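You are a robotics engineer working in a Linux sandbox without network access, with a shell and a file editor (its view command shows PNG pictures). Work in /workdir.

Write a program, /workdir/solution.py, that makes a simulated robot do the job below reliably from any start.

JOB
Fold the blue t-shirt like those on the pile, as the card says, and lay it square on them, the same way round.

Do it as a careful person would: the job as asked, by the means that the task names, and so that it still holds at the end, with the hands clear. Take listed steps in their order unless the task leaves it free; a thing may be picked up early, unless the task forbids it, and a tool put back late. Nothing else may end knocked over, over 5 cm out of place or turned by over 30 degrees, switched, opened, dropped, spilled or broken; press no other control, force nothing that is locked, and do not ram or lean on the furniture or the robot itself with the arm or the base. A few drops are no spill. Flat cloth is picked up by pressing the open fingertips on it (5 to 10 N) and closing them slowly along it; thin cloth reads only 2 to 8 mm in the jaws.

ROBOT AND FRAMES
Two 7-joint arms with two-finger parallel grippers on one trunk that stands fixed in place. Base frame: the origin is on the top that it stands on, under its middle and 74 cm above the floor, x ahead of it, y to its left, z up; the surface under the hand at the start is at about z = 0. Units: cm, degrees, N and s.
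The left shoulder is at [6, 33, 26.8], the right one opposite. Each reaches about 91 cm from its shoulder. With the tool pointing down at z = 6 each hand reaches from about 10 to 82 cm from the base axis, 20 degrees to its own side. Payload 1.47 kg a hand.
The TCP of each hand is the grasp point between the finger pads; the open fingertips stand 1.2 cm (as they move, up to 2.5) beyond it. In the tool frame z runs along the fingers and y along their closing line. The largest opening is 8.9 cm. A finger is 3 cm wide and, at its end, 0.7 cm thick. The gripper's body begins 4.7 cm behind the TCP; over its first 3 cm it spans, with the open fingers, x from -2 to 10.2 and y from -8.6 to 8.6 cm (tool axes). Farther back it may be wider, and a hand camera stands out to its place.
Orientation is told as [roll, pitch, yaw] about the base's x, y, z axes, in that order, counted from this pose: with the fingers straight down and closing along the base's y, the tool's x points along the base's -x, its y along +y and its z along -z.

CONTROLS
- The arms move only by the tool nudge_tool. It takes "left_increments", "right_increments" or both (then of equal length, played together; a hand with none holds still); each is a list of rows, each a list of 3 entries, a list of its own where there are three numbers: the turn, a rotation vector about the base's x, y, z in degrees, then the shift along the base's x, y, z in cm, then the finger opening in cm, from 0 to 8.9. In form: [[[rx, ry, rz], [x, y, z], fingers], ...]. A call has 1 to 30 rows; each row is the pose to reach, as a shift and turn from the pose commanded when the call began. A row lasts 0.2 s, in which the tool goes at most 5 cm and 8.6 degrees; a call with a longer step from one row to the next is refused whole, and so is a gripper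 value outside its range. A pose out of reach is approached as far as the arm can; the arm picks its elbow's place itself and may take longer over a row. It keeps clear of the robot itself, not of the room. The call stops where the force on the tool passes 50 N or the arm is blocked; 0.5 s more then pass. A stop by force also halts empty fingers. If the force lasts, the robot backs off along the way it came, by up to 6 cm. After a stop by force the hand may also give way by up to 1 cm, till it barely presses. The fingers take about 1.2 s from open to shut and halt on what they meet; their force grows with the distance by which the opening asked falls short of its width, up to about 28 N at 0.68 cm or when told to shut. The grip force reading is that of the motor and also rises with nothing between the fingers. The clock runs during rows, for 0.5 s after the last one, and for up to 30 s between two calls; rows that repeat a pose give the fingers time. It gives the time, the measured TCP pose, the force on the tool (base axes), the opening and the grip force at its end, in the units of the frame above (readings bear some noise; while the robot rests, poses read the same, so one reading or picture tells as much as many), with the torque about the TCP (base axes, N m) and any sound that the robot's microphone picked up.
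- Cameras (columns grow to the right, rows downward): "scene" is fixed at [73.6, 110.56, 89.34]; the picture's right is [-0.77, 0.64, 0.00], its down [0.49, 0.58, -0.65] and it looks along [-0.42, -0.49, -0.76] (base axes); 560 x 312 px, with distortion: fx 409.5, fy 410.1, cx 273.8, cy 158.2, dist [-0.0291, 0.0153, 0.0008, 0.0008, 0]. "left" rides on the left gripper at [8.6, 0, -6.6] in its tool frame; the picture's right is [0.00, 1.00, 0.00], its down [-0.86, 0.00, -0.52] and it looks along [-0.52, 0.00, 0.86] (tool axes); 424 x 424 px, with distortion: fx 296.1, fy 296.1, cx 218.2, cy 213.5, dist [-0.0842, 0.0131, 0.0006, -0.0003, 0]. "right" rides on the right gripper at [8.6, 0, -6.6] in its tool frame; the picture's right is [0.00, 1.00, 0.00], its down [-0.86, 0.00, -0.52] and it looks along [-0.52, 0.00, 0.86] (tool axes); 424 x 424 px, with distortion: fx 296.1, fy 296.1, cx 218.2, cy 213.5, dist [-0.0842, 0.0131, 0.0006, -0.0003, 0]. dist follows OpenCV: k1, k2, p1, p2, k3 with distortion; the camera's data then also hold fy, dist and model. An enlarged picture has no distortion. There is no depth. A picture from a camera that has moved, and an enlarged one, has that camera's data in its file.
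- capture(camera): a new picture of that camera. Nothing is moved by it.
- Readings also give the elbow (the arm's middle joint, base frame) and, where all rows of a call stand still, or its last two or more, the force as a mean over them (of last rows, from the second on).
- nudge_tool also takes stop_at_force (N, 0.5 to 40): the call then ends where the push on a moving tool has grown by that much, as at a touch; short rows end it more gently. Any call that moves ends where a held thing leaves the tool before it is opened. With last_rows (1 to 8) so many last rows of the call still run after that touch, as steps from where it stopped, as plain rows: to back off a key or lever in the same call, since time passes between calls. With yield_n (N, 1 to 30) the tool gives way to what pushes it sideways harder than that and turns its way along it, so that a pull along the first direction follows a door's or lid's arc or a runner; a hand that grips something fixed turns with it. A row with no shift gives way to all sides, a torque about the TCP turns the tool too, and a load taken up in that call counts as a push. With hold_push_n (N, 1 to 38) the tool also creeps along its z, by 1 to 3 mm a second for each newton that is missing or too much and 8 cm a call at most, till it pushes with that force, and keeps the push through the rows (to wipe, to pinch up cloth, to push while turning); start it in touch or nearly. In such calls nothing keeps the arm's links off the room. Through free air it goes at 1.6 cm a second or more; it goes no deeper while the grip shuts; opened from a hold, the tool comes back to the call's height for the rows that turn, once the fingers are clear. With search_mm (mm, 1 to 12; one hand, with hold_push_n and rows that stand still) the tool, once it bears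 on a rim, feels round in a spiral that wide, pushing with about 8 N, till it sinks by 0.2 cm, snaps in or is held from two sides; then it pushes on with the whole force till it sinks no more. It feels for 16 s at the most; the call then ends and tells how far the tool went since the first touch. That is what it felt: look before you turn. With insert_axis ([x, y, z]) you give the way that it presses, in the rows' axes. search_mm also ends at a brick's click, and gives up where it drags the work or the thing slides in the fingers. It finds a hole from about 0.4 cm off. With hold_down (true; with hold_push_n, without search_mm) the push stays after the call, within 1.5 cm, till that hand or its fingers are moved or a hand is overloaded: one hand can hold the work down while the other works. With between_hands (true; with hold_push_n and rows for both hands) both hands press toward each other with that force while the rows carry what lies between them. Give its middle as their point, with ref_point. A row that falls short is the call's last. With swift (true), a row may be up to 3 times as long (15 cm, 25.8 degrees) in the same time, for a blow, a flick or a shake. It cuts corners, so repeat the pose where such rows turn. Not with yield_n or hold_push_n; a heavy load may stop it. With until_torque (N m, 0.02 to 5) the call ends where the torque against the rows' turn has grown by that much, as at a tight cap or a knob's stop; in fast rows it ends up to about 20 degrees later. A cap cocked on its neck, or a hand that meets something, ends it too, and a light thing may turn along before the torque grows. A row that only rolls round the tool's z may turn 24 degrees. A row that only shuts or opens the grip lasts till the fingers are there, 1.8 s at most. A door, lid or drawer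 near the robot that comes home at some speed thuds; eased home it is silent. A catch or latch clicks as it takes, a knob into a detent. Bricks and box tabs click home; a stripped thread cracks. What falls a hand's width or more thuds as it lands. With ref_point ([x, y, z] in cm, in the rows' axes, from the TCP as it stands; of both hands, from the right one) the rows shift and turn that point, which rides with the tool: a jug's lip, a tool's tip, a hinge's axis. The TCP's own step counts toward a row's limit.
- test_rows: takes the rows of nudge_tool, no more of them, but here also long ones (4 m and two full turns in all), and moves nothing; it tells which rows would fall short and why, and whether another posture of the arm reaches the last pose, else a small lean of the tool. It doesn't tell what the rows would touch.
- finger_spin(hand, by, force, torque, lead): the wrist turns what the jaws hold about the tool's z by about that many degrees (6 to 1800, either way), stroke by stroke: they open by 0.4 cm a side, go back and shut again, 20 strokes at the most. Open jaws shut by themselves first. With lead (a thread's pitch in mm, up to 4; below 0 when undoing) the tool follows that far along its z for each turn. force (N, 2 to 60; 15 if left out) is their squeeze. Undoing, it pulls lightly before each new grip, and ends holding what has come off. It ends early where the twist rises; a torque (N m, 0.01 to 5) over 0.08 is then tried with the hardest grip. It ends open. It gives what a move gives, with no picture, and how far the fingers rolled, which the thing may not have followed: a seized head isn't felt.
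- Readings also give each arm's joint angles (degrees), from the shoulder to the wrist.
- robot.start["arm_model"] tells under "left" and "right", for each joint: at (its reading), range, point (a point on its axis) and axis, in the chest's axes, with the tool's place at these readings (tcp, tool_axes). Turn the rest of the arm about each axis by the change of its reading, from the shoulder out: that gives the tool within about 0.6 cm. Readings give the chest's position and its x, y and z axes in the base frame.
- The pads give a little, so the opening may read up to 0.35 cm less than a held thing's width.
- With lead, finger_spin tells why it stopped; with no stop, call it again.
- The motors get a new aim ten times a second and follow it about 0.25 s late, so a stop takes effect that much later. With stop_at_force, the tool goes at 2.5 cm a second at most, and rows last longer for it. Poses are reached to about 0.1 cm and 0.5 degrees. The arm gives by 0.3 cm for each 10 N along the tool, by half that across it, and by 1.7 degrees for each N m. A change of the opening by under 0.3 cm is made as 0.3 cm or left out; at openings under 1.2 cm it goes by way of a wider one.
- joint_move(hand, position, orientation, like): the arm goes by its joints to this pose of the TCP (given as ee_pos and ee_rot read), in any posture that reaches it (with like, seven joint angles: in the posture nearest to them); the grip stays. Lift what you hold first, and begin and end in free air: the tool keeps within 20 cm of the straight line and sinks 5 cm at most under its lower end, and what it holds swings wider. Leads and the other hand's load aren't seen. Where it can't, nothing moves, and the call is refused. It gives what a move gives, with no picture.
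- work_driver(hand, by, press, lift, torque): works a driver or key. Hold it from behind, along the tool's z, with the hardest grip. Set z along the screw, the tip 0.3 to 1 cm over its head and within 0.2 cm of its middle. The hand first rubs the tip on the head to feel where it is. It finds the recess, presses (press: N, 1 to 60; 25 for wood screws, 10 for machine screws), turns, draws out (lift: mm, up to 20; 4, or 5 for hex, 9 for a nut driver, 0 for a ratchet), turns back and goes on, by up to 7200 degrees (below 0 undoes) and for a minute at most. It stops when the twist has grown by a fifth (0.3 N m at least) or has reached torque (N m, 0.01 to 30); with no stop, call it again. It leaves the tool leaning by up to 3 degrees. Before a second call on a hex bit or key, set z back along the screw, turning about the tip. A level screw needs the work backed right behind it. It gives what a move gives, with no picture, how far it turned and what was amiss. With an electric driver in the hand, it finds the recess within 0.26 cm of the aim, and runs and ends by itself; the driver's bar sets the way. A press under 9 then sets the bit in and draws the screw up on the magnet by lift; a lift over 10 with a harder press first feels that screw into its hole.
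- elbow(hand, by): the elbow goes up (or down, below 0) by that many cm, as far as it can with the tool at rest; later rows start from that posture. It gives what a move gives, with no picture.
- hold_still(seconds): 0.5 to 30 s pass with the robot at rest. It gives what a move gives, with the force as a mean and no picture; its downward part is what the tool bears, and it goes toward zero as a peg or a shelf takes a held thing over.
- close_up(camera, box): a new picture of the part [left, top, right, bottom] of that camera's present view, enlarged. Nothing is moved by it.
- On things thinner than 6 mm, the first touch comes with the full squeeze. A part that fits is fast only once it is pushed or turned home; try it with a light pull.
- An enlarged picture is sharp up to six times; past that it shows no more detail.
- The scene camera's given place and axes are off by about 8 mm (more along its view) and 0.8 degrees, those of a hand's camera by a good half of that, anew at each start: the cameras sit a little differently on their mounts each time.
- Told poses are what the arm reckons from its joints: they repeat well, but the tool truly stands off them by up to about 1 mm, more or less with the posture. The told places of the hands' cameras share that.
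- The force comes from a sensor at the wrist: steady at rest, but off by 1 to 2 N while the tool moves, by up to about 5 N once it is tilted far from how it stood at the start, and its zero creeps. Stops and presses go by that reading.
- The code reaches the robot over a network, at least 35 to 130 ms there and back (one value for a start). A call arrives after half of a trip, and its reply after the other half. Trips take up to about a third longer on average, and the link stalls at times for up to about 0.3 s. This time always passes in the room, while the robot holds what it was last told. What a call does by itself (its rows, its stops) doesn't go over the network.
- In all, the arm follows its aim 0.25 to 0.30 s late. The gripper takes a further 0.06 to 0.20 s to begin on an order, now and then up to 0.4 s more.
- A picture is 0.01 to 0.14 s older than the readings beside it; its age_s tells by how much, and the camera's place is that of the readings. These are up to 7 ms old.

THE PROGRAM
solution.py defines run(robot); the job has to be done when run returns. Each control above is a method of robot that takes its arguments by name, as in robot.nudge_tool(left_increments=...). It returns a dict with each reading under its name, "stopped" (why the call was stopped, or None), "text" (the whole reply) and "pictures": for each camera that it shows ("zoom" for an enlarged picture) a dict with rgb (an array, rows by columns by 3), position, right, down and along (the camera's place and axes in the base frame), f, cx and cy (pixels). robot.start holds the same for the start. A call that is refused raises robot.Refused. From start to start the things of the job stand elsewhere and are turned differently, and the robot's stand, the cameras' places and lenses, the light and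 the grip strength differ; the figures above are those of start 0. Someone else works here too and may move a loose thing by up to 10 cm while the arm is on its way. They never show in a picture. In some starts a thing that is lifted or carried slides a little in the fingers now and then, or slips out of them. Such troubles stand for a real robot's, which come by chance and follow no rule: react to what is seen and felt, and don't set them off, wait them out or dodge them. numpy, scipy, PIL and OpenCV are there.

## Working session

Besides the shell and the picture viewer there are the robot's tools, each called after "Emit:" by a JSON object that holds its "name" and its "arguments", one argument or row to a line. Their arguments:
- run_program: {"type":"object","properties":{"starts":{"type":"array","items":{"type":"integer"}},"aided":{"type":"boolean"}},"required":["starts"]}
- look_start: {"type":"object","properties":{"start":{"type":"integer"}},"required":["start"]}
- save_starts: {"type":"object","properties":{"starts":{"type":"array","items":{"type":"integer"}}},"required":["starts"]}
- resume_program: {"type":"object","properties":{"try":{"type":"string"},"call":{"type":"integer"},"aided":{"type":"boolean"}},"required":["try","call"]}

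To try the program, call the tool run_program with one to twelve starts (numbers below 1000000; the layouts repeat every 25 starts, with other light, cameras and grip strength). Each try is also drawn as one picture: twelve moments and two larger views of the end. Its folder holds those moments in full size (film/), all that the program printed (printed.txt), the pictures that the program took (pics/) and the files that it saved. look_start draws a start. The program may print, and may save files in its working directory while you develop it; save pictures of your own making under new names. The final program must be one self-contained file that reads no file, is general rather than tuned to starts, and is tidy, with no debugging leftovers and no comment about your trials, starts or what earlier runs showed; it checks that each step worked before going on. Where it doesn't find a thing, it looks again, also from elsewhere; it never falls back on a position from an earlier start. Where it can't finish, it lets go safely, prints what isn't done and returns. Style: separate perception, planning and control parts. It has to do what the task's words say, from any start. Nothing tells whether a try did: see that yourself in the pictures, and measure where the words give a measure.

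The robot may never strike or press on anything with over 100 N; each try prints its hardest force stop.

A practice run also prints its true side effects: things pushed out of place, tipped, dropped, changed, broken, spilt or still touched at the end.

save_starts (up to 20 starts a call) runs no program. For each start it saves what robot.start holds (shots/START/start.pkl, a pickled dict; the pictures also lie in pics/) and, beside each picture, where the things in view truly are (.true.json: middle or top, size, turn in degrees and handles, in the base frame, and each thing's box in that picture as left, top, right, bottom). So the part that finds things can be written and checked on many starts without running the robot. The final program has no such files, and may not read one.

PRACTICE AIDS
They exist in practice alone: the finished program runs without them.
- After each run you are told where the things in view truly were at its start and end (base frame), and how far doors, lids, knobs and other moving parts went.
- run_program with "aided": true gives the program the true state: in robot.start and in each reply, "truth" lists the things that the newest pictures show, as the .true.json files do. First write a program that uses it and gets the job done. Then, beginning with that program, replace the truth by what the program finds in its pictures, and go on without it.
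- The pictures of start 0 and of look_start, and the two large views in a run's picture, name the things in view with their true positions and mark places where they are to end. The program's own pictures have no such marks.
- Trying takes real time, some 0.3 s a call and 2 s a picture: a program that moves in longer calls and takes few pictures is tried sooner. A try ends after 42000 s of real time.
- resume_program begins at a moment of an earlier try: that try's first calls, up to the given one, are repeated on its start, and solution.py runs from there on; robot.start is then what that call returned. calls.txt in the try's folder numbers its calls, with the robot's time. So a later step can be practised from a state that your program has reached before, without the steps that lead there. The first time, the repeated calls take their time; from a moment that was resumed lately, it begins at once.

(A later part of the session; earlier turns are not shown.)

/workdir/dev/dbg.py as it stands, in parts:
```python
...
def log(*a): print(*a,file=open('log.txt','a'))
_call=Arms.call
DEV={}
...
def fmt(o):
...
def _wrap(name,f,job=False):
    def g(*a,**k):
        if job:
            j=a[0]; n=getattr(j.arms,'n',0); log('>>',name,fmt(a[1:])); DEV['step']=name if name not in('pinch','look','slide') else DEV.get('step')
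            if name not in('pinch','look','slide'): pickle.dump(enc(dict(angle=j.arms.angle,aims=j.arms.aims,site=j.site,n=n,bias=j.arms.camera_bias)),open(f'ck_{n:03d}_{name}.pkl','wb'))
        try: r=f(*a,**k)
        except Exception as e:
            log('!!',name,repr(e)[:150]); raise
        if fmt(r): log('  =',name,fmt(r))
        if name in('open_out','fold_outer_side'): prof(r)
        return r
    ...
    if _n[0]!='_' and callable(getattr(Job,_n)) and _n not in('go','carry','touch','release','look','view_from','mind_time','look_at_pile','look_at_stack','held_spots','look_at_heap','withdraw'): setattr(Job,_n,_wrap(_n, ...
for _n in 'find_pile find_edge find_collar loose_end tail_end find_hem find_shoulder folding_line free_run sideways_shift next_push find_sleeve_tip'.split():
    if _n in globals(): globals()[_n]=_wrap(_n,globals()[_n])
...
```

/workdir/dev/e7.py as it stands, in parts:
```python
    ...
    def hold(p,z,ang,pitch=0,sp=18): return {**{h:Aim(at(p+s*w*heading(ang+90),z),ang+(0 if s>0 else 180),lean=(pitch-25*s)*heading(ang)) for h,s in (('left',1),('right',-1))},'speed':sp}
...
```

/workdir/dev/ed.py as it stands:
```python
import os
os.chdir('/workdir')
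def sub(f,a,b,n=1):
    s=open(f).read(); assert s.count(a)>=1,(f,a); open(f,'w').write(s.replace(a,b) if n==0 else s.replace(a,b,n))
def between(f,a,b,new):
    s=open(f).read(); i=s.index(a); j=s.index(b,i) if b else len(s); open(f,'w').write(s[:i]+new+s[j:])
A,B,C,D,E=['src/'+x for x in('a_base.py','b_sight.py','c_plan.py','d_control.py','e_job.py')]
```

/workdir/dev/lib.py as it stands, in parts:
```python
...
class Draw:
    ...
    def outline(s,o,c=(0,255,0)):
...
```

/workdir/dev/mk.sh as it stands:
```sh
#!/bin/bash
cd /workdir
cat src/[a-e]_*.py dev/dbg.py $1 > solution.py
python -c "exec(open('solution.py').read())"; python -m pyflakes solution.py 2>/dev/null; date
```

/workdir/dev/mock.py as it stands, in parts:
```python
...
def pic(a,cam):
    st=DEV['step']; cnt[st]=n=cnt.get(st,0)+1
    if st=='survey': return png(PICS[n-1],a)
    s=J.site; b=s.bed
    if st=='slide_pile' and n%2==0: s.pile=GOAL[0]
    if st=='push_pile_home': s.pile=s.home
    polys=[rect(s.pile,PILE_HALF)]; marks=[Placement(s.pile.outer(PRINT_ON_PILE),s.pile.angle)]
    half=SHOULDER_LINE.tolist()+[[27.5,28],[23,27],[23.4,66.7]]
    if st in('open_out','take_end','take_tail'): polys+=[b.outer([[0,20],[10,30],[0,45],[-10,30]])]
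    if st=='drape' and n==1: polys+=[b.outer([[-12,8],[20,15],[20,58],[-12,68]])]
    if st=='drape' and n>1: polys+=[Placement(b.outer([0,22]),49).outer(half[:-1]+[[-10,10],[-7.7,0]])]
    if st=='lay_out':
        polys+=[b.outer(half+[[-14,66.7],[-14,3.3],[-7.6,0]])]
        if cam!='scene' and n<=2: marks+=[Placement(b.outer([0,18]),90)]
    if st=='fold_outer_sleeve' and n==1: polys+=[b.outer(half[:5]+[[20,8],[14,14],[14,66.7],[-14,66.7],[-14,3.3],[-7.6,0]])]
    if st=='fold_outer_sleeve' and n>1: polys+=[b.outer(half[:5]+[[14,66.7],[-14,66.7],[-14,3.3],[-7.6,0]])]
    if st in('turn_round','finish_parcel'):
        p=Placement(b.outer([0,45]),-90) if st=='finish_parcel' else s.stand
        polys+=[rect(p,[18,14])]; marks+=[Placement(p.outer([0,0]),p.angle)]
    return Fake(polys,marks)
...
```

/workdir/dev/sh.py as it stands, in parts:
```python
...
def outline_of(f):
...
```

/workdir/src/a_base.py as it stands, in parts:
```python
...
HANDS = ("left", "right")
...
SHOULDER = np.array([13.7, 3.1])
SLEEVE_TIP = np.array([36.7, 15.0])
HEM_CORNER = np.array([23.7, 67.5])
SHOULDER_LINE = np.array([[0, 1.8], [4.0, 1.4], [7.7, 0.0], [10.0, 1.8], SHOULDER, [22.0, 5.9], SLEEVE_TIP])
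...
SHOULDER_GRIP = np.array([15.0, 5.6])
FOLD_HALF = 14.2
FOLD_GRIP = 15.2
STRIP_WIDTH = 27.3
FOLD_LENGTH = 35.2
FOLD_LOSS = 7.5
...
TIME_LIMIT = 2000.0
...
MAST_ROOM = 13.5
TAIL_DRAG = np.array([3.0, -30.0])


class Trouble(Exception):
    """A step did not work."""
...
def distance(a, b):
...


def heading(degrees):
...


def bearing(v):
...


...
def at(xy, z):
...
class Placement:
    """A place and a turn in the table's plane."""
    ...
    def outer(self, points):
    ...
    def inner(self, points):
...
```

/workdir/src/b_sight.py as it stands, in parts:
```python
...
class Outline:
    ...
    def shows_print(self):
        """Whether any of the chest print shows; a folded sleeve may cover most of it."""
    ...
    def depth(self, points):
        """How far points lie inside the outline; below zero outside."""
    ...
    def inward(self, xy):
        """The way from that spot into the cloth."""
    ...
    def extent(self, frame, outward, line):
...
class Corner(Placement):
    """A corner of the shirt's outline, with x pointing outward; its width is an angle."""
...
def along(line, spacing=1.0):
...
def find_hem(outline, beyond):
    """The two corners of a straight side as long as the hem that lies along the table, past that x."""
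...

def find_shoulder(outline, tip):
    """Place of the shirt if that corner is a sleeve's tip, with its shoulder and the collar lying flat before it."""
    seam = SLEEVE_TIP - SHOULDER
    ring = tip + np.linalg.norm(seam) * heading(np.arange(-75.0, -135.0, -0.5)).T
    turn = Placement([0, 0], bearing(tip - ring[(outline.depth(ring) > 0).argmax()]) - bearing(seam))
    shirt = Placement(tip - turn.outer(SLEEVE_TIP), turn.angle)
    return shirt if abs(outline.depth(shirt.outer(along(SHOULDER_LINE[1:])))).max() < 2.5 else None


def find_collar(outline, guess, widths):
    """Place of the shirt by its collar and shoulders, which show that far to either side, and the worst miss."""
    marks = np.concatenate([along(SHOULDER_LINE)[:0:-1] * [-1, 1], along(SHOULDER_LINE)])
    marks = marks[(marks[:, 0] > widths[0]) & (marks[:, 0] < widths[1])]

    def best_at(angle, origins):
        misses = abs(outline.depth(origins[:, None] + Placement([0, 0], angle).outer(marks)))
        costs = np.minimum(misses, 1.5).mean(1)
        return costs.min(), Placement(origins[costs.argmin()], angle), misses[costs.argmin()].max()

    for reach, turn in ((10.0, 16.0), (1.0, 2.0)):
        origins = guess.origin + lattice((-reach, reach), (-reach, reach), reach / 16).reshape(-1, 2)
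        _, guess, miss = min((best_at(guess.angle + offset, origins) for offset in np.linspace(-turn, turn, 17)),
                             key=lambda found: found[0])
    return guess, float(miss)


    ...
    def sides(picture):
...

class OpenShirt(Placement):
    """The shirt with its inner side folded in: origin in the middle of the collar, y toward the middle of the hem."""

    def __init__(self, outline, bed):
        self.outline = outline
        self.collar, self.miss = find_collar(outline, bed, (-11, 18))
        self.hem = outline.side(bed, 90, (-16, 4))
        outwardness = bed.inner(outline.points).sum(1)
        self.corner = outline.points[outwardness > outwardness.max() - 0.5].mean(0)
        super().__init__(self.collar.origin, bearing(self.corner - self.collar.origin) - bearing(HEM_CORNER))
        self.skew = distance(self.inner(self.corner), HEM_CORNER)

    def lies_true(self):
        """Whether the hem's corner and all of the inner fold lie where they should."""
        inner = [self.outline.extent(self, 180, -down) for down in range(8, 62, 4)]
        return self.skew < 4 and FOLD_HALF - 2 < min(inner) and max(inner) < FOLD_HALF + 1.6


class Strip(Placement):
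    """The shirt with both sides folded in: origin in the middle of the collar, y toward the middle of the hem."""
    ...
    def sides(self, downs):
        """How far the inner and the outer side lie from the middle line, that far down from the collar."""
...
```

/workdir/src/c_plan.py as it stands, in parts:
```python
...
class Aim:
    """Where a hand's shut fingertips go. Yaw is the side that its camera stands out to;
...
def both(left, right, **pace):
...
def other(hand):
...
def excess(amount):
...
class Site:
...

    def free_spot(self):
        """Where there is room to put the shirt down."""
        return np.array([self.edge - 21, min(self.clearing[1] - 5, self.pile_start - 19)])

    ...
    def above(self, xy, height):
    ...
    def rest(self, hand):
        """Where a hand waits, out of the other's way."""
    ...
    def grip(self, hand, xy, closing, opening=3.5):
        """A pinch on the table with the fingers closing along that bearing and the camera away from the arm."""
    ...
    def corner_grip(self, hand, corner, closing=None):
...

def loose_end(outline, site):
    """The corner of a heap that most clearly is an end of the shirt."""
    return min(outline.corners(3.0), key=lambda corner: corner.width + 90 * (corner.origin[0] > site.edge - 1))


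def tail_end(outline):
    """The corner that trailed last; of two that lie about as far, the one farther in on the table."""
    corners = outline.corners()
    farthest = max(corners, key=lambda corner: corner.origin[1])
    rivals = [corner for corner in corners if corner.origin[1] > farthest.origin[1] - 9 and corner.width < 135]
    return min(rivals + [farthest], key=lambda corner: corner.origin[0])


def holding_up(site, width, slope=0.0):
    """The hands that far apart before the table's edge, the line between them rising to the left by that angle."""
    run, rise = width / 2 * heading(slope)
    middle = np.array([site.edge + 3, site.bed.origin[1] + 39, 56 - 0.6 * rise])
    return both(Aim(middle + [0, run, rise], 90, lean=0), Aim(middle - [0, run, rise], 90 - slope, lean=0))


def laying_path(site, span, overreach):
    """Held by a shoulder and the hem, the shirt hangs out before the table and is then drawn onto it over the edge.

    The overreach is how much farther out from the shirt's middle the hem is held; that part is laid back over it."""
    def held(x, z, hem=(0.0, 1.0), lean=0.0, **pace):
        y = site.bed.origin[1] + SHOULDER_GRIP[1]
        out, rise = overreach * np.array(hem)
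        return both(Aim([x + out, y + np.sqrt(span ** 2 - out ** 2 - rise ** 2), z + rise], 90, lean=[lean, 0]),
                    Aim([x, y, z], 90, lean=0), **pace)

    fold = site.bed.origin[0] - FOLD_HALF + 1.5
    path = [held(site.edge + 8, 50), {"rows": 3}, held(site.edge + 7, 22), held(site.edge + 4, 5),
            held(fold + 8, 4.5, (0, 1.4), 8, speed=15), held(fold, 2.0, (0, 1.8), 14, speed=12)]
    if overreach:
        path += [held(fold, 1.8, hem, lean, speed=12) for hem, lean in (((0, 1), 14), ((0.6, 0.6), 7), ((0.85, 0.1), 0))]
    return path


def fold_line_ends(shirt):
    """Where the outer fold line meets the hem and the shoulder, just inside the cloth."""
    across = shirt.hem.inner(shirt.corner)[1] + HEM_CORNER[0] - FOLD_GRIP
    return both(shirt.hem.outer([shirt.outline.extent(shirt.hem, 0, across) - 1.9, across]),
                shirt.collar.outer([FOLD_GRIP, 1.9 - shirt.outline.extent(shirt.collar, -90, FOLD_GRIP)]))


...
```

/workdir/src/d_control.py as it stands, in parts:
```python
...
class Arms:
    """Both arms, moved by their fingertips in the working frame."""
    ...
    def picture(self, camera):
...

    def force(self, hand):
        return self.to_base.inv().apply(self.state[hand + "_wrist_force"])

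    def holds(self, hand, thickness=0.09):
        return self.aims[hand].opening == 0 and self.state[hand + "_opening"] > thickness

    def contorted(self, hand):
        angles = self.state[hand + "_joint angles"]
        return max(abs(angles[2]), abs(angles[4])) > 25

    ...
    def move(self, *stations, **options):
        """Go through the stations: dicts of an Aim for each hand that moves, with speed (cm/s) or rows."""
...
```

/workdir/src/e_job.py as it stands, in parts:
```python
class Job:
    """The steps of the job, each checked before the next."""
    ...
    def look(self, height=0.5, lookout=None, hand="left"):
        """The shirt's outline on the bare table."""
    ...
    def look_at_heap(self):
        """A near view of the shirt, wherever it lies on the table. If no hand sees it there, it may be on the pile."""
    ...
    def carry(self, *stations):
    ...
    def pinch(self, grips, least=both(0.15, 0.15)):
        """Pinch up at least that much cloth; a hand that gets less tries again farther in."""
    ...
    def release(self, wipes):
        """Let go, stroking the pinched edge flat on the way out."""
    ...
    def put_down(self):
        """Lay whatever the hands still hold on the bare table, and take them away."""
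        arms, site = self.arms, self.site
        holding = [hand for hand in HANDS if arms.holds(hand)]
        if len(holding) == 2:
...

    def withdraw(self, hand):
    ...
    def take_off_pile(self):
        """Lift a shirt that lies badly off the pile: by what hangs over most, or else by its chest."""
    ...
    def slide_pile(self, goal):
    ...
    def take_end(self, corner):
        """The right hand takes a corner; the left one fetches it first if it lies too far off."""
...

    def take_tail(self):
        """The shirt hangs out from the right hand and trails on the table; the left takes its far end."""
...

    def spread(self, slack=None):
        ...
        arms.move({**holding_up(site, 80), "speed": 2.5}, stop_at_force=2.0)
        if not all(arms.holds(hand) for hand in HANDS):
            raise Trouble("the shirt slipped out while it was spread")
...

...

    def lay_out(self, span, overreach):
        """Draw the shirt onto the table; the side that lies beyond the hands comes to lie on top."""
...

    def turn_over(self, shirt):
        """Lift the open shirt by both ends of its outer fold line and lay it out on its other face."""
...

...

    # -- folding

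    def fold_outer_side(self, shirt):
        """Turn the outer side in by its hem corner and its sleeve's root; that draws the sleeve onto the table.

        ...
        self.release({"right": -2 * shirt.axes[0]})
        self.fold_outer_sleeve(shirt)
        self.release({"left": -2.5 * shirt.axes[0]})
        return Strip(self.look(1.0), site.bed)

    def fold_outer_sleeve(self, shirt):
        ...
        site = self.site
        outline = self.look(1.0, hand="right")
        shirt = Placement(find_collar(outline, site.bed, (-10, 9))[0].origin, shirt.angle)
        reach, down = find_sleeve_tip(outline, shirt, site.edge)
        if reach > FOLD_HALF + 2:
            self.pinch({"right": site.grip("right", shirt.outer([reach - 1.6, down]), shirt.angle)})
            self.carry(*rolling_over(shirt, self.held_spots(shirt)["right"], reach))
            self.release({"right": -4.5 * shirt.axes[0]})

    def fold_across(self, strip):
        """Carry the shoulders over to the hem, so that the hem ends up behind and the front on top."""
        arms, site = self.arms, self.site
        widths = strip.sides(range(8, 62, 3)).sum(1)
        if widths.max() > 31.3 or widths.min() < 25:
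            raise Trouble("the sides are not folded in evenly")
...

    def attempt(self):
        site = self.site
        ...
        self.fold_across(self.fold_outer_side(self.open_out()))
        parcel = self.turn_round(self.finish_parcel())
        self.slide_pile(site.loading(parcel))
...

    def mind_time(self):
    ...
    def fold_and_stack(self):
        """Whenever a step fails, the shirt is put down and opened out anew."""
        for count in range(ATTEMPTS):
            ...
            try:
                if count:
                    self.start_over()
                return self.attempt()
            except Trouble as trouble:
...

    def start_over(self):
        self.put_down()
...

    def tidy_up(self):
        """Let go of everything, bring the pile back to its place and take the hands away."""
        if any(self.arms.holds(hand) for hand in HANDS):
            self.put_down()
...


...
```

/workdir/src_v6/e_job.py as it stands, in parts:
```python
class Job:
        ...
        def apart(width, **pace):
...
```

```bash
cd /workdir/dev; cat > /tmp/y.py <<'E'
from sh import *
for d in sorted(glob.glob('/workdir/runs/03[124]_*')):
    F=sorted(glob.glob(d+'/top_*.npz')); log=open(d+'/log.txt').read()
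    m=re.search(r'site .*> <\[ *(\S+) +(\S+?) *\]',log); bed=Placement([float(m.group(1)),float(m.group(2))],0)
    for a,b,c in zip(F,F[1:],F[2:]):
        if 'lay' in a and 'sleeve' in b and 'sleeve' in c:
            s=OpenShirt(outline_of(a)[0],bed); o,P=outline_of(b); o2,P2=outline_of(c); st=Strip(o2,bed)
            bl=re.search(r'= bulge (\S+)',log)
            print(d[15:],'corner',s.inner(s.corner),'true',s.inner(outline_of(a)[1][1,:2]),'edge-%.1f'%(o.view.xy[-1,0,0]-1.75-s.corner[0]),'mid',[o.extent(s,0,v)+o.extent(s,180,-v) for v in (56,62)],'end',st.sides([6,56,62]).sum(1),'hB',s.inner(P[1,:2])[0].round(1),s.inner(P2[1,:2])[0].round(1),bl and bl.group(1))
E
PYTHONPATH=.:$PYTHONPATH python /tmp/y.py
```

```text
31_start28 corner [24.  68.3] true [23.3 67.8] edge-1.9 mid [30.75, 30.75] end [29.4 30.1 30.5] hB 10.2 9.4 None
31_start44 corner [23.6 67.3] true [23.4 67.6] edge-2.3 mid [28.75, 28.25] end [27.  28.4 28.2] hB 10.1 9.0 0.2
31_start61 corner [24.  68.3] true [24.1 68. ] edge--0.6 mid [28.5, 28.25] end [28.  28.5 28.2] hB 12.9 12.5 0.2
32_start27 corner [23.7 67.4] true [22.3 67.3] edge-2.5 mid [26.0, 26.0] end [28.  26.1 26.4] hB 9.0 7.0 0.5
32_start29 corner [24.2 69. ] true [24.4 69.1] edge-1.7 mid [27.25, 26.75] end [28.  27.2 26.9] hB 7.7 5.8 0.5
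32_start30 corner [23.  65.6] true [22.9 68.1] edge-0.6 mid [27.0, 27.0] end [27.5 26.8 26.8] hB 10.1 8.9 0.2
32_start34 corner [23.7 67.4] true [24.  67.8] edge-3.2 mid [26.75, 26.5] end [27.8 26.5 26.5] hB 9.6 9.4 0.5
32_start37 corner [23.1 65.9] true [22.8 68.3] edge-2.6 mid [29.0, 29.75] end [27.2 28.5 29.2] hB 8.2 6.1 0.4
32_start39 corner [23.9 68. ] true [23.4 68. ] edge-1.8 mid [27.0, 27.0] end [27.2 27.2 27.2] hB 7.7 6.2 0.2
32_start41 corner [23.7 67.4] true [24.3 67.8] edge-2.0 mid [29.5, 29.625] end [27.5 29.  29.9] hB 9.9 9.4 0.5
32_start42 corner [23.6 67.4] true [24.  67.9] edge-3.2 mid [27.125, 27.0] end [28.5 26.2 26.5] hB 10.0 10.3 0.2
32_start43 corner [24.  68.5] true [24.4 68.5] edge-1.9 mid [28.5, 28.625] end [27.8 28.2 28.2] hB 8.7 8.5 None
32_start45 corner [24.  68.4] true [23.6 68.3] edge-1.7 mid [29.25, 29.5] end [28.  29.2 29.5] hB 7.6 6.8 0.5
32_start49 corner [23.9 68. ] true [24.1 68.6] edge-2.6 mid [26.75, 26.5] end [27.8 27.5 27. ] hB 8.0 6.5 0.4
34_start51 corner [23.9 68. ] true [24.4 68.4] edge-3.7 mid [30.0, 30.25] end [28.2 27.8 28.5] hB 13.2 12.8 1.1
34_start53 corner [23.7 67.6] true [24.1 67.9] edge-4.5 mid [27.5, 27.125] end [28.  27.  26.9] hB 12.5 9.4 0.5
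34_start60 corner [23.5 67. ] true [22.8 67.8] edge--0.2 mid [28.0, 27.75] end [27.8 27.8 27.5] hB 9.8 8.3 0.2
34_start63 corner [23.6 67.3] true [23.3 68.9] edge-2.3 mid [27.75, 27.5] end [27.2 27.8 27.8] hB 8.9 5.8 0.6
34_start72 corner [23.6 67.2] true [23.7 67.9] edge-2.8 mid [28.25, 27.5] end [28.  27.2 27. ] hB 9.6 9.0 0.2
34_start75 corner [23.5 67.1] true [23.4 67.7] edge-3.8 mid [27.0, 26.5] end [27.8 26.8 26.8] hB 9.2 7.0 0.8
34_start81 corner [23.7 67.6] true [24.3 67.9] edge-2.6 mid [30.5, 30.5] end [27.2 28.8 29.8] hB 9.8 9.5 1.8
```

```bash
cd /workdir; cp -r src src_v8; cd dev; cat > /tmp/x.py <<'E'
from ed import *
sub(A,'FOLD_GRIP = 15.2\n','FOLD_GRIP = 15.2\nCORNER_OVERREACH = 6.5\n')
sub(A,'TAIL_DRAG = np.array([3.0, -30.0])\n','TAIL_DRAG = np.array([3.0, -30.0])\nDRAPE_INSET = 34.0\n')
between(B,'def find_shoulder(','def find_collar(','''def find_sleeve(outline, tip, side):
    """Place of the shirt if that corner is a sleeve's tip, with the shoulder and the collar lying flat behind it.

    The side is 1 for a sleeve that points to the left along the table, and -1 for one that points to the right."""
    line = SHOULDER_LINE[1:] * [side, 1]
    seam = (SLEEVE_TIP - SHOULDER) * [side, 1]
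    ring = tip + np.linalg.norm(seam) * heading(-side * np.arange(75.0, 135.0, 0.5)).T
    turn = Placement([0, 0], bearing(tip - ring[(outline.depth(ring) > 0).argmax()]) - bearing(seam))
    shirt = Placement(tip - turn.outer(line[-1]), turn.angle)
    return shirt if abs(outline.depth(shirt.outer(along(line)))).max() < 2.5 else None


''')
sub(B,'class OpenShirt(Placement):','''class Drape:
    """What shows of the shirt after the hands have laid it down from that far apart, on the line at that x."""

    def __init__(self, outline, line, span):
        corners = outline.corners()
        self.lowest = max(corners, key=lambda corner: corner.origin[0] - 0.1 * corner.width)
        self.dropped = min(corners, key=lambda corner: corner.origin[1])
        self.reach = self.lowest.origin[0] - line
        self.hem = self.left_sleeve = self.right_sleeve = None
        if span > 58.5 and self.reach > 13:
            self.hem = find_hem(outline, line + 10)
            self.left_sleeve = find_sleeve(outline, self.lowest.origin, 1)
            self.right_sleeve = find_sleeve(outline, self.lowest.origin, -1)


class OpenShirt(Placement):''')
between(C,'def loose_end(','def laying_path(','''def loose_end(outline, site):
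    """The corner of a heap that most likely is an end of the shirt: sharp, far out, and not over the table's edge."""
    def cost(corner):
        x = corner.origin[0]
        return corner.width - 2 * distance(corner.origin, outline.points.mean(0)) - 0.5 * x + 90 * (x > site.edge - 1)

    return min(outline.corners(3.0), key=cost)


def tail_end(outline, way):
    """The corner that trails farthest that way; of two that lie about as far, the one farther in on the table."""
    corners = outline.corners()
    farthest = max(corners, key=lambda corner: way * corner.origin[1])
    rivals = [corner for corner in corners if way * (farthest.origin[1] - corner.origin[1]) < 9 and corner.width < 135]
    return min(rivals + [farthest], key=lambda corner: corner.origin[0])


def holding_up(site, width):
    """The hands that far apart, high before the table's edge."""
    middle = np.array([site.edge + 3, site.bed.origin[1] + 39, 56])
    return both(Aim(middle + [0, width / 2, 0], 90, lean=0), Aim(middle - [0, width / 2, 0], 90, lean=0))


def draping_path(site, span, slack):
    """What hangs between the hands comes to lie with its lowest part outermost and that much of its top in folds."""
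    right = np.array([site.edge - DRAPE_INSET, site.bed.origin[1] + 5])
    left = right + [0, span - 1.5]
    outset = np.array([24, 0, 44]) + excess(29 - slack) * np.array([1, 0, -1])
    back = [0.4 * excess(slack - 30), 0]
    return [both(Aim(at(left, 0) + outset), Aim(at(right, 0) + outset)),
            both(Aim(at(left, slack)), Aim(at(right, slack)), speed=16),
            both(Aim(site.above(left + back, 5)), Aim(at(right + back, 3)))]


''')
between(C,'def fold_line_ends(','    return both(shirt.hem','''def outer_ends(shirt, overreach):
    """Just inside the shoulder on the outer fold line, and just inside the hem that far beyond the line."""
    across = shirt.hem.inner(shirt.corner)[1] + HEM_CORNER[0] - FOLD_GRIP - overreach
''')
sub(C,'''    def free_spot(self):''','''    def trail(self, hand):
        """Where that hand lifts the shirt clear of the table, and where it goes from there to lay the tail out."""
        if hand == "right":
            return self.clearing, self.clearing + TAIL_DRAG
        start = self.clearing - [0, 14]
        return start, start + TAIL_DRAG * [1, -1]

    def free_spot(self):''')
between(E,'    def take_tail(self):','    def lay_out(','''    def take_tail(self, holder):
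        """The shirt hangs out from that hand and trails on the table; the other one takes its far end."""
        site, free = self.site, other(holder)
        start, end = site.trail(holder)
        way, tip = np.sign(start[1] - end[1]), self.arms.tip(holder)
        self.carry({holder: Aim(at((tip[:2] + start) / 2, max(tip[2], 22)))})
        for height in (48, 29):
            self.carry({free: site.rest(free)}, {holder: Aim(at(start, height + 32), 90, lean=0)},
                       {"rows": 4}, {holder: Aim(at(end, height)), "speed": 18})
            tail = tail_end(self.look(hand=free), way)
            if way * (tail.origin[1] - end[1]) > 12:
                break
        self.pinch({free: site.corner_grip(free, tail)})

    def spread(self, slack=None):
        """Raise both held points and draw them gently apart. Gives the length of cloth between them."""
        arms, site = self.arms, self.site
        self.carry({hand: Aim(at(arms.tip(hand), max(arms.tip(hand)[2], 16))) for hand in HANDS},
                   holding_up(site, slack or np.clip(distance(arms.tip("left"), arms.tip("right")), 40, 56)))
        arms.move({**holding_up(site, 80), "speed": 2.5}, stop_at_force=2.0)
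        if not all(arms.holds(hand) for hand in HANDS):
            raise Trouble("the shirt slipped out while it was spread")
        return distance(arms.tip("left"), arms.tip("right"))

    def drape(self, span, slack):
        """Lay what hangs between the hands on the table. The right hand lets go and looks."""
        self.carry(*draping_path(self.site, span, slack))
        self.release({"right": (0, -2)})
        return Drape(self.look(hand="right"), self.site.edge - DRAPE_INSET, span)

    def regrip(self, drape, slack):
        """Take hold of two better points of the draped shirt. Gives the slack that the next drape needs."""
        site = self.site
        if drape.reach < 11 and slack > 12:
            self.pinch({"right": site.corner_grip("right", drape.dropped)})
            return 12
        if drape.right_sleeve and not drape.hem:
            self.pinch({"right": site.corner_grip("right", drape.lowest)})
            return 37
        self.release({"left": (0, 0)})
        if drape.hem:
            self.pinch(both(site.corner_grip("left", drape.hem[1], 90), site.corner_grip("right", drape.dropped)))
            return 29
        if drape.left_sleeve:
            self.pinch(both(site.corner_grip("left", drape.lowest), site.corner_grip("right", drape.dropped)))
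            return 37
        self.take_end(drape.lowest)
        self.take_tail("right")
        return 32

    def take_by_side(self):
        """From any two points, regrip till the right hand has a shoulder and the left the very corner of the hem.

        Under both sleeves hangs the whole hem. Under a sleeve and the opposite hem corner hangs the other
        sleeve, with its shoulder and the collar."""
        slack, by_hem = 32, False
        for _ in range(10):
            self.mind_time()
            span = self.spread()
            diagonal = by_hem or span > 76.5
            drape = self.drape(span, min(slack, 29) if diagonal else slack)
            if diagonal and drape.left_sleeve:
                shirt = drape.left_sleeve
                self.pinch({"right": Aim(at(shirt.outer(SHOULDER_GRIP), 0), shirt.angle + 90, 3.5, 0)})
                return self.spread()
            slack, by_hem = self.regrip(drape, slack), bool(drape.hem)
        raise Trouble("the shirt does not come untangled")

''')
between(E,'    def turn_over(self, shirt):','    # -- folding','''    def turn_over(self, shirt, overreach):
        """Lift the open shirt by its outer side and lay it out on its other face."""
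        ends = outer_ends(shirt, overreach)
        self.pinch({hand: self.site.grip(hand, end, shirt.angle) for hand, end in ends.items()})
        self.carry({hand: Aim(at(end - [4, 0], 16)) for hand, end in ends.items()},
                   {hand: Aim(at(end - [4, 0], 44)) for hand, end in ends.items()})
        length = distance(*ends.values())
        return self.lay_out(np.clip(self.spread(length) - 1, length + 0.5, length + 4), overreach)

    def open_out(self):
        """Bring the shirt to lie open, back up, with its inner side and sleeve folded in.

        Held by the hem's corner, front and back hang together; only the last turn is made on the fold line."""
        shirt = self.lay_out(min(self.take_by_side() - 1, 63), CORNER_OVERREACH)
        for _ in range(4):
            front_up = shirt.outline.shows_print()
            shirt = self.turn_over(shirt, 0.0 if front_up else CORNER_OVERREACH)
            if front_up and shirt.lies_true() and not shirt.outline.shows_print():
                return shirt
        raise Trouble("the shirt does not come to lie flat on its front")

''')
between(E,'''        self.fold_outer_sleeve(shirt)
''','''        shirt = Placement(find_collar(''','''        outline = self.look(1.0, hand="right")
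        self.fold_outer_sleeve(shirt, outline)
        surplus = outline.extent(shirt, 0, 61) + outline.extent(shirt, 180, -61) - STRIP_WIDTH
        if surplus > 1:
            shift = at(min(1.5 * surplus, 6) * shirt.axes[0], 0)
            self.carry({"left": Aim(self.arms.aims["left"].tip - shift), "speed": 8.0})
        self.release({"left": -2.5 * shirt.axes[0]})
        return Strip(self.look(1.0), site.bed)

    def fold_outer_sleeve(self, shirt, outline):
        """Roll what sticks out of the sleeve over onto the back."""
        site = self.site
''')
between(E,'    def attempt(self):','        parcel = self.turn_round','''    def pick_up(self):
        """Take the shirt by two ends. A hand that still has it after a slip of the other keeps its hold."""
        site, holding = self.site, self.arms.holding()
        if len(holding) == 1 and distance(site.pile.origin, site.parking.origin) < 2 and not self.on_pile:
            self.withdraw(other(holding[0]))
            return self.take_tail(holding[0])
        if self.outline:
            self.put_down()
        if self.on_pile:
            self.take_off_pile()
        self.slide_pile(site.parking)
        self.take_end(loose_end(self.look_at_heap(), site))
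        self.take_tail("right")

    def attempt(self):
        site = self.site
        self.pick_up()
        self.fold_across(self.fold_outer_side(self.open_out()))
''')
between(E,'''                if count:
''','''                return self.attempt()''','')
between(E,'    def start_over(self):','    def tidy_up(','')
sub(E,'Whenever a step fails, the shirt is put down and opened out anew.','Whenever a step fails, the shirt is taken up and opened out anew.')
sub(E,'holding = [hand for hand in HANDS if arms.holds(hand)]','holding = arms.holding()')
sub(E,'if any(self.arms.holds(hand) for hand in HANDS):','if self.arms.holding():')
sub(E,'if not all(arms.holds(hand) for hand in HANDS):','if len(arms.holding()) < 2:')
between(D,'    def force(self, hand):','    def holds(','')
sub(D,'''    def contorted(''','''    def holding(self):
        return [hand for hand in HANDS if self.holds(hand)]

    def contorted(''')
sub('dev/dbg.py','find_shoulder','find_sleeve')
E
PYTHONPATH=. python /tmp/x.py; cd ..; grep -n "self.outline" src/e_job.py
```

```text
9:        self.outline = None
60:        self.outline = TopView(picture, site.edge, (site.bed.origin[1] - 35, site.pile_start - 0.4), height).cloth()
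61:        return self.outline
117:            grips = {hand: Aim(grip.tip + at(self.outline.inward(grip.tip[:2]), 0)).after(grip)
174:        self.outline = self.look_at_stack(PILE_TOP)
175:        overhang = (abs(site.pile.inner(self.outline.rim)) - PILE_HALF).max(1)
176:        spot = self.outline.rim[overhang.argmax()]
177:        spot = spot + 2 * self.outline.inward(spot) if overhang.max() > 8 else site.pile.outer([-12, 0])
436:        if self.outline:
```

```bash
cd /workdir/dev; cat > /tmp/x.py <<'E'
from ed import *
sub(E,'''        if self.outline:
            self.put_down()
''','''        self.put_down()
''')
E
PYTHONPATH=. python /tmp/x.py; cat > f3.py <<'E'
ATTEMPTS=4; TIME_LIMIT=900; CAP=620
_run=run
_survey=Job.survey
class Cap(BaseException): pass
_c2=Arms.call
def _c3(s,name,**k):
    if s.state['clock']>CAP and name!='capture': raise Cap()
    return _c2(s,name,**k)
Arms.call=_c3
_di=Drape.__init__
def _dd(d,o,l,s): _di(d,o,l,s); log('  drape reach',round(d.reach),fmt(d.lowest),'hem',bool(d.hem),'L',bool(d.left_sleeve),'R',bool(d.right_sleeve))
Drape.__init__=_dd
_lay=Job.lay_out
def _l(j,*a):
    if DEV.pop('slip',0):
        log('LETGO'); j.arms.move({'right':Aim(opening=2)}); raise Trouble('test')
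    return _lay(j,*a)
Job.lay_out=_l
def _s(j):
    _survey(j); s=j.site; log('site',s.edge,fmt(s.pile),fmt(s.bed)); log('end',s.end,'park',fmt(s.parking),'clear',s.clearing,'stand',fmt(s.stand),'bias',j.arms.camera_bias)
    rng=np.random.default_rng(int(s.edge*1e4)); u=rng.random()
    if u<0.7:
        log('SHUFFLE')
        try:
            j.slide_pile(s.parking); o=j.look_at_heap(); p=o.rim[rng.integers(len(o.rim))]
            j.take_end(Corner(p,bearing(-o.inward(p)),120))
        except Trouble as e: log(e)
    else: DEV['slip']=1
Job.survey=_s
def run(robot):
    log(time.ctime())
    try: _run(robot)
    except Cap: log('CAP')
    except Exception: log(traceback.format_exc()[-900:])
    DEV['arms'].picture('scene'); log('END',time.ctime())
E
cd ..; dev/mk.sh dev/f3.py; for s in 13 23 1; do python dev/mock.py $s | tail -3; grep -E '^(>>|!!|SHUF|LETGO|CAP|Trace|END)' /tmp/mock/log.txt | cut -d' ' -f1,2 | grep -v pinch | tr '\n' ' ' | sed 's/>> //g'; echo; done
```

```text
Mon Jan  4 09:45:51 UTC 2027
survey !! survey END Mon 
survey !! survey END Mon 
survey !! survey END Mon 
```

```bash
cd /workdir; tail -20 /tmp/mock/log.txt
```

```text
Mon Jan  4 09:45:52 2027
>> survey ()
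!! survey AttributeError("'Arms' object has no attribute 'force'")
oint_move", hand=hand, position=position.tolist(),
    ~~~~~~~~~^^^^^^^^^^^^^^^^^^^^^^^^^^^^^^^^^^^^^^^^^^^^^^^^^^^^^
              orientation=turn.as_euler("xyz", degrees=True).tolist(), like=[float(q) for q in like])
              ^^^^^^^^^^^^^^^^^^^^^^^^^^^^^^^^^^^^^^^^^^^^^^^^^^^^^^^^^^^^^^^^^^^^^^^^^^^^^^^^^^^^^^^
  File "/workdir/solution.py", line 1614, in _c3
    return _c2(s,name,**k)
  File "/workdir/solution.py", line 1542, in _dcall
    log(f"#{s.n} {name[:5]} real {time.time()-t:.0f} t={s.state['clock']}",*[f"| {h[0]} {s.tip(h)} F{s.force(h)} o{s.state[h+'_opening']} q{[int(q) for q in s.state[h+'_joint angles']]}" for h in HANDS if h+'_increments' in k or k.get('hand')==h],(r.get('stopped') or '')[:110],*extra)
                                                                                                     ^^^^^^^
AttributeError: 'Arms' object has no attribute 'force'

END Mon Jan  4 09:45:52 2027
```

```bash
cd /workdir; sed -i 's/^_call=Arms.call$/Arms.force=lambda s,h:s.to_base.inv().apply(s.state[h+"_wrist_force"])\n_call=Arms.call/' dev/dbg.py; dev/mk.sh dev/f3.py; for s in 13 23 1; do python dev/mock.py $s | tail -3; grep -E '^(>>|!!|SHUF|LETGO|CAP|Trace|END)' /tmp/mock/log.txt | cut -d' ' -f1,2 | grep -v pinch | tr '\n' ' ' | sed 's/>> //g'; echo; done
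```

```text
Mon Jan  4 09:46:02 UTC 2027
Attempt 3 failed: the shirt is not in view.
Attempt 4 failed: the shirt is not in view.
Not done: the shirt does not lie neatly folded on the pile (no attempt worked).
survey SHUFFLE slide_pile slide fold_and_stack attempt pick_up put_down take_off_pile put_down slide_pile !! pick_up !! attempt attempt pick_up put_down take_off_pile put_down slide_pile !! pick_up !! attempt attempt pick_up put_down take_off_pile put_down slide_pile !! pick_up !! attempt attempt pick_up put_down take_off_pile put_down slide_pile !! pick_up !! attempt !! fold_and_stack tidy_up push_pile_home END Mon 
Attempt 3 failed: the shirt is not in view.
Attempt 4 failed: the shirt is not in view.
Not done: the shirt does not lie neatly folded on the pile (no attempt worked).
survey SHUFFLE slide_pile slide fold_and_stack attempt pick_up put_down take_off_pile put_down slide_pile !! pick_up !! attempt attempt pick_up put_down take_off_pile put_down slide_pile !! pick_up !! attempt attempt pick_up put_down take_off_pile put_down slide_pile !! pick_up !! attempt attempt pick_up put_down take_off_pile put_down slide_pile !! pick_up !! attempt !! fold_and_stack tidy_up push_pile_home END Mon 
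Attempt 3 failed: the shirt is not in view.
Attempt 4 failed: the shirt is not in view.
Not done: the shirt does not lie neatly folded on the pile (no attempt worked).
survey SHUFFLE slide_pile slide fold_and_stack attempt pick_up put_down take_off_pile put_down slide_pile !! pick_up !! attempt attempt pick_up put_down take_off_pile put_down slide_pile !! pick_up !! attempt attempt pick_up put_down take_off_pile put_down slide_pile !! pick_up !! attempt attempt pick_up put_down take_off_pile put_down slide_pile !! pick_up !! attempt !! fold_and_stack tidy_up push_pile_home END Mon 
```

```bash
cd /workdir/dev; cat > /tmp/x.py <<'E'
from ed import *
sub('dev/dbg.py',"    def g(*a,**k):\n","    def g(*a,**k):\n        old=DEV.get('step')\n")
sub('dev/dbg.py',"log('!!',name,repr(e)[:150]); raise\n","log('!!',name,repr(e)[:150]); raise\n        finally: DEV['step']=old\n")
sub('dev/mock.py',"('open_out','take_end','take_tail')","(None,'pick_up','take_end','take_tail')")
sub('dev/mock.py',"fold_outer_sleeve","fold_outer_side",0)
sub('dev/mock.py',"if cam!='scene' and n<=2: marks","if cam!='scene' and n==2: marks")
sub('dev/mock.py',"st=='drape' and n==1","st=='drape' and n%2==1")
sub('dev/mock.py',"st=='drape' and n>1","st=='drape' and n%2==0")
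E
PYTHONPATH=. python /tmp/x.py; cd ..; dev/mk.sh dev/f3.py; for s in 13 23 1; do python dev/mock.py $s | tail -3; grep -E '^(>>|!!|SHUF|LETGO|CAP|Trace|END)' /tmp/mock/log.txt | cut -d' ' -f1,2 | grep -v pinch | tr '\n' ' ' | sed 's/>> //g' | cut -c1-700; echo; done; sed -i 's/u<0.7/u<0.0/' solution.py;  for s in 13 23; do python dev/mock.py $s >/dev/null; grep -A22 LETGO /tmp/mock/log.txt | sed -e 's/ q\[[^]]*\]//g' -e 's/F\[[^]]*\]//g'| cut -c1-120; done; dev/mk.sh dev/f3.py
```

```text
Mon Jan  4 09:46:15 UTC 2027
survey SHUFFLE slide_pile slide take_end fold_and_stack attempt pick_up take_tail open_out take_by_side spread drape regrip spread drape spread lay_out turn_over spread lay_out turn_over spread lay_out fold_outer_side fold_outer_sleeve fold_across finish_parcel turn_round slide slide_pile slide stack check_stack tidy_up push_pile_home END Mon 

survey SHUFFLE slide_pile slide take_end fold_and_stack attempt pick_up take_tail open_out take_by_side spread drape regrip spread drape spread lay_out turn_over spread lay_out turn_over spread lay_out fold_outer_side fold_outer_sleeve fold_across finish_parcel turn_round slide slide_pile slide stack check_stack tidy_up push_pile_home END Mon 

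survey SHUFFLE slide_pile slide take_end fold_and_stack attempt pick_up take_tail open_out take_by_side spread drape regrip spread drape spread lay_out turn_over spread lay_out turn_over spread lay_out fold_outer_side fold_outer_sleeve fold_across finish_parcel turn_round slide slide_pile slide stack check_stack tidy_up push_pile_home END Mon 

LETGO
#51 nudge real 0 t=141.8 | r [40.3 19.4 56. ]  o2.0 
!! open_out Trouble('test')
!! attempt Trouble('test')
>> attempt ()
>> pick_up ()
#52 nudge real 0 t=145.2 | r [ 58.7 -14.9  35. ]  o8.9 
>> take_tail (left)
#53 nudge real 0 t=147.0 | l [28.8 51.7 56. ]  o0.82 
#54 nudge real 0 t=152.8 | l [20.3 60.  48. ]  o0.82 | r [ 58.7 -14.9  35. ]  o8.9 
#55 nudge real 0 t=156.4 | r [16.3 29.4 52. ]  o8.9 
  = tail_end <[11.3 27.7] -90.0 96>
>> pinch (r:Aim([11.3 29.6  0. ] y0))
#56 nudge real 0 t=159.4 | r [11.3 29.6  2.2]  o4.0 
#57 nudge real 0 t=161.6 | r [11.3 29.6 -0.1]  o4.0 touch
#58 nudge real 0 t=162.6 | r [11.3 29.6 -0.3]  o0.82 
>> open_out ()
>> take_by_side ()
>> spread ()
#59 nudge real 0 t=166.6 | l [40.3 74.4 56. ]  o0.82 | r [40.3 18.4 56. ]  o0.82 
#60 nudge real 0 t=172.0 | l [40.3 80.9 56. ]  o0.82 | r [40.3 11.9 56. ]  o0.82 touch
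  = spread 69.0
>> drape (69.0 32)
LETGO
#46 nudge real 0 t=144.6 | r [59.3 -1.8 56. ]  o2.0 
!! open_out Trouble('test')
!! attempt Trouble('test')
>> attempt ()
>> pick_up ()
#47 nudge real 0 t=148.2 | r [ 36.8 -46.   35. ]  o8.9 
>> take_tail (left)
#48 nudge real 0 t=150.0 | l [47.8 30.6 56. ]  o0.82 
#49 nudge real 0 t=155.8 | l [39.3 39.  48. ]  o0.82 | r [ 36.8 -46.   35. ]  o8.9 
#50 nudge real 0 t=159.0 | r [35.3  8.2 52. ]  o8.9 
  = tail_end <[30.3  6.5] -90.0 96>
>> pinch (r:Aim([30.3  8.4  0. ] y0))
#51 nudge real 0 t=162.0 | r [30.3  8.4  2.2]  o4.0 
#52 nudge real 0 t=164.2 | r [30.3  8.4 -0.1]  o4.0 touch
#53 nudge real 0 t=165.2 | r [30.3  8.4 -0.3]  o0.82 
>> open_out ()
>> take_by_side ()
>> spread ()
#54 nudge real 0 t=170.0 | l [59.3 53.2 56. ]  o0.82 | r [59.3 -2.8 56. ]  o0.82 
#55 nudge real 0 t=175.4 | l [59.3 59.7 56. ]  o0.82 | r [59.3 -9.3 56. ]  o0.82 touch
  = spread 69.0
>> drape (69.0 32)
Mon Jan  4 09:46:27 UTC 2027
```

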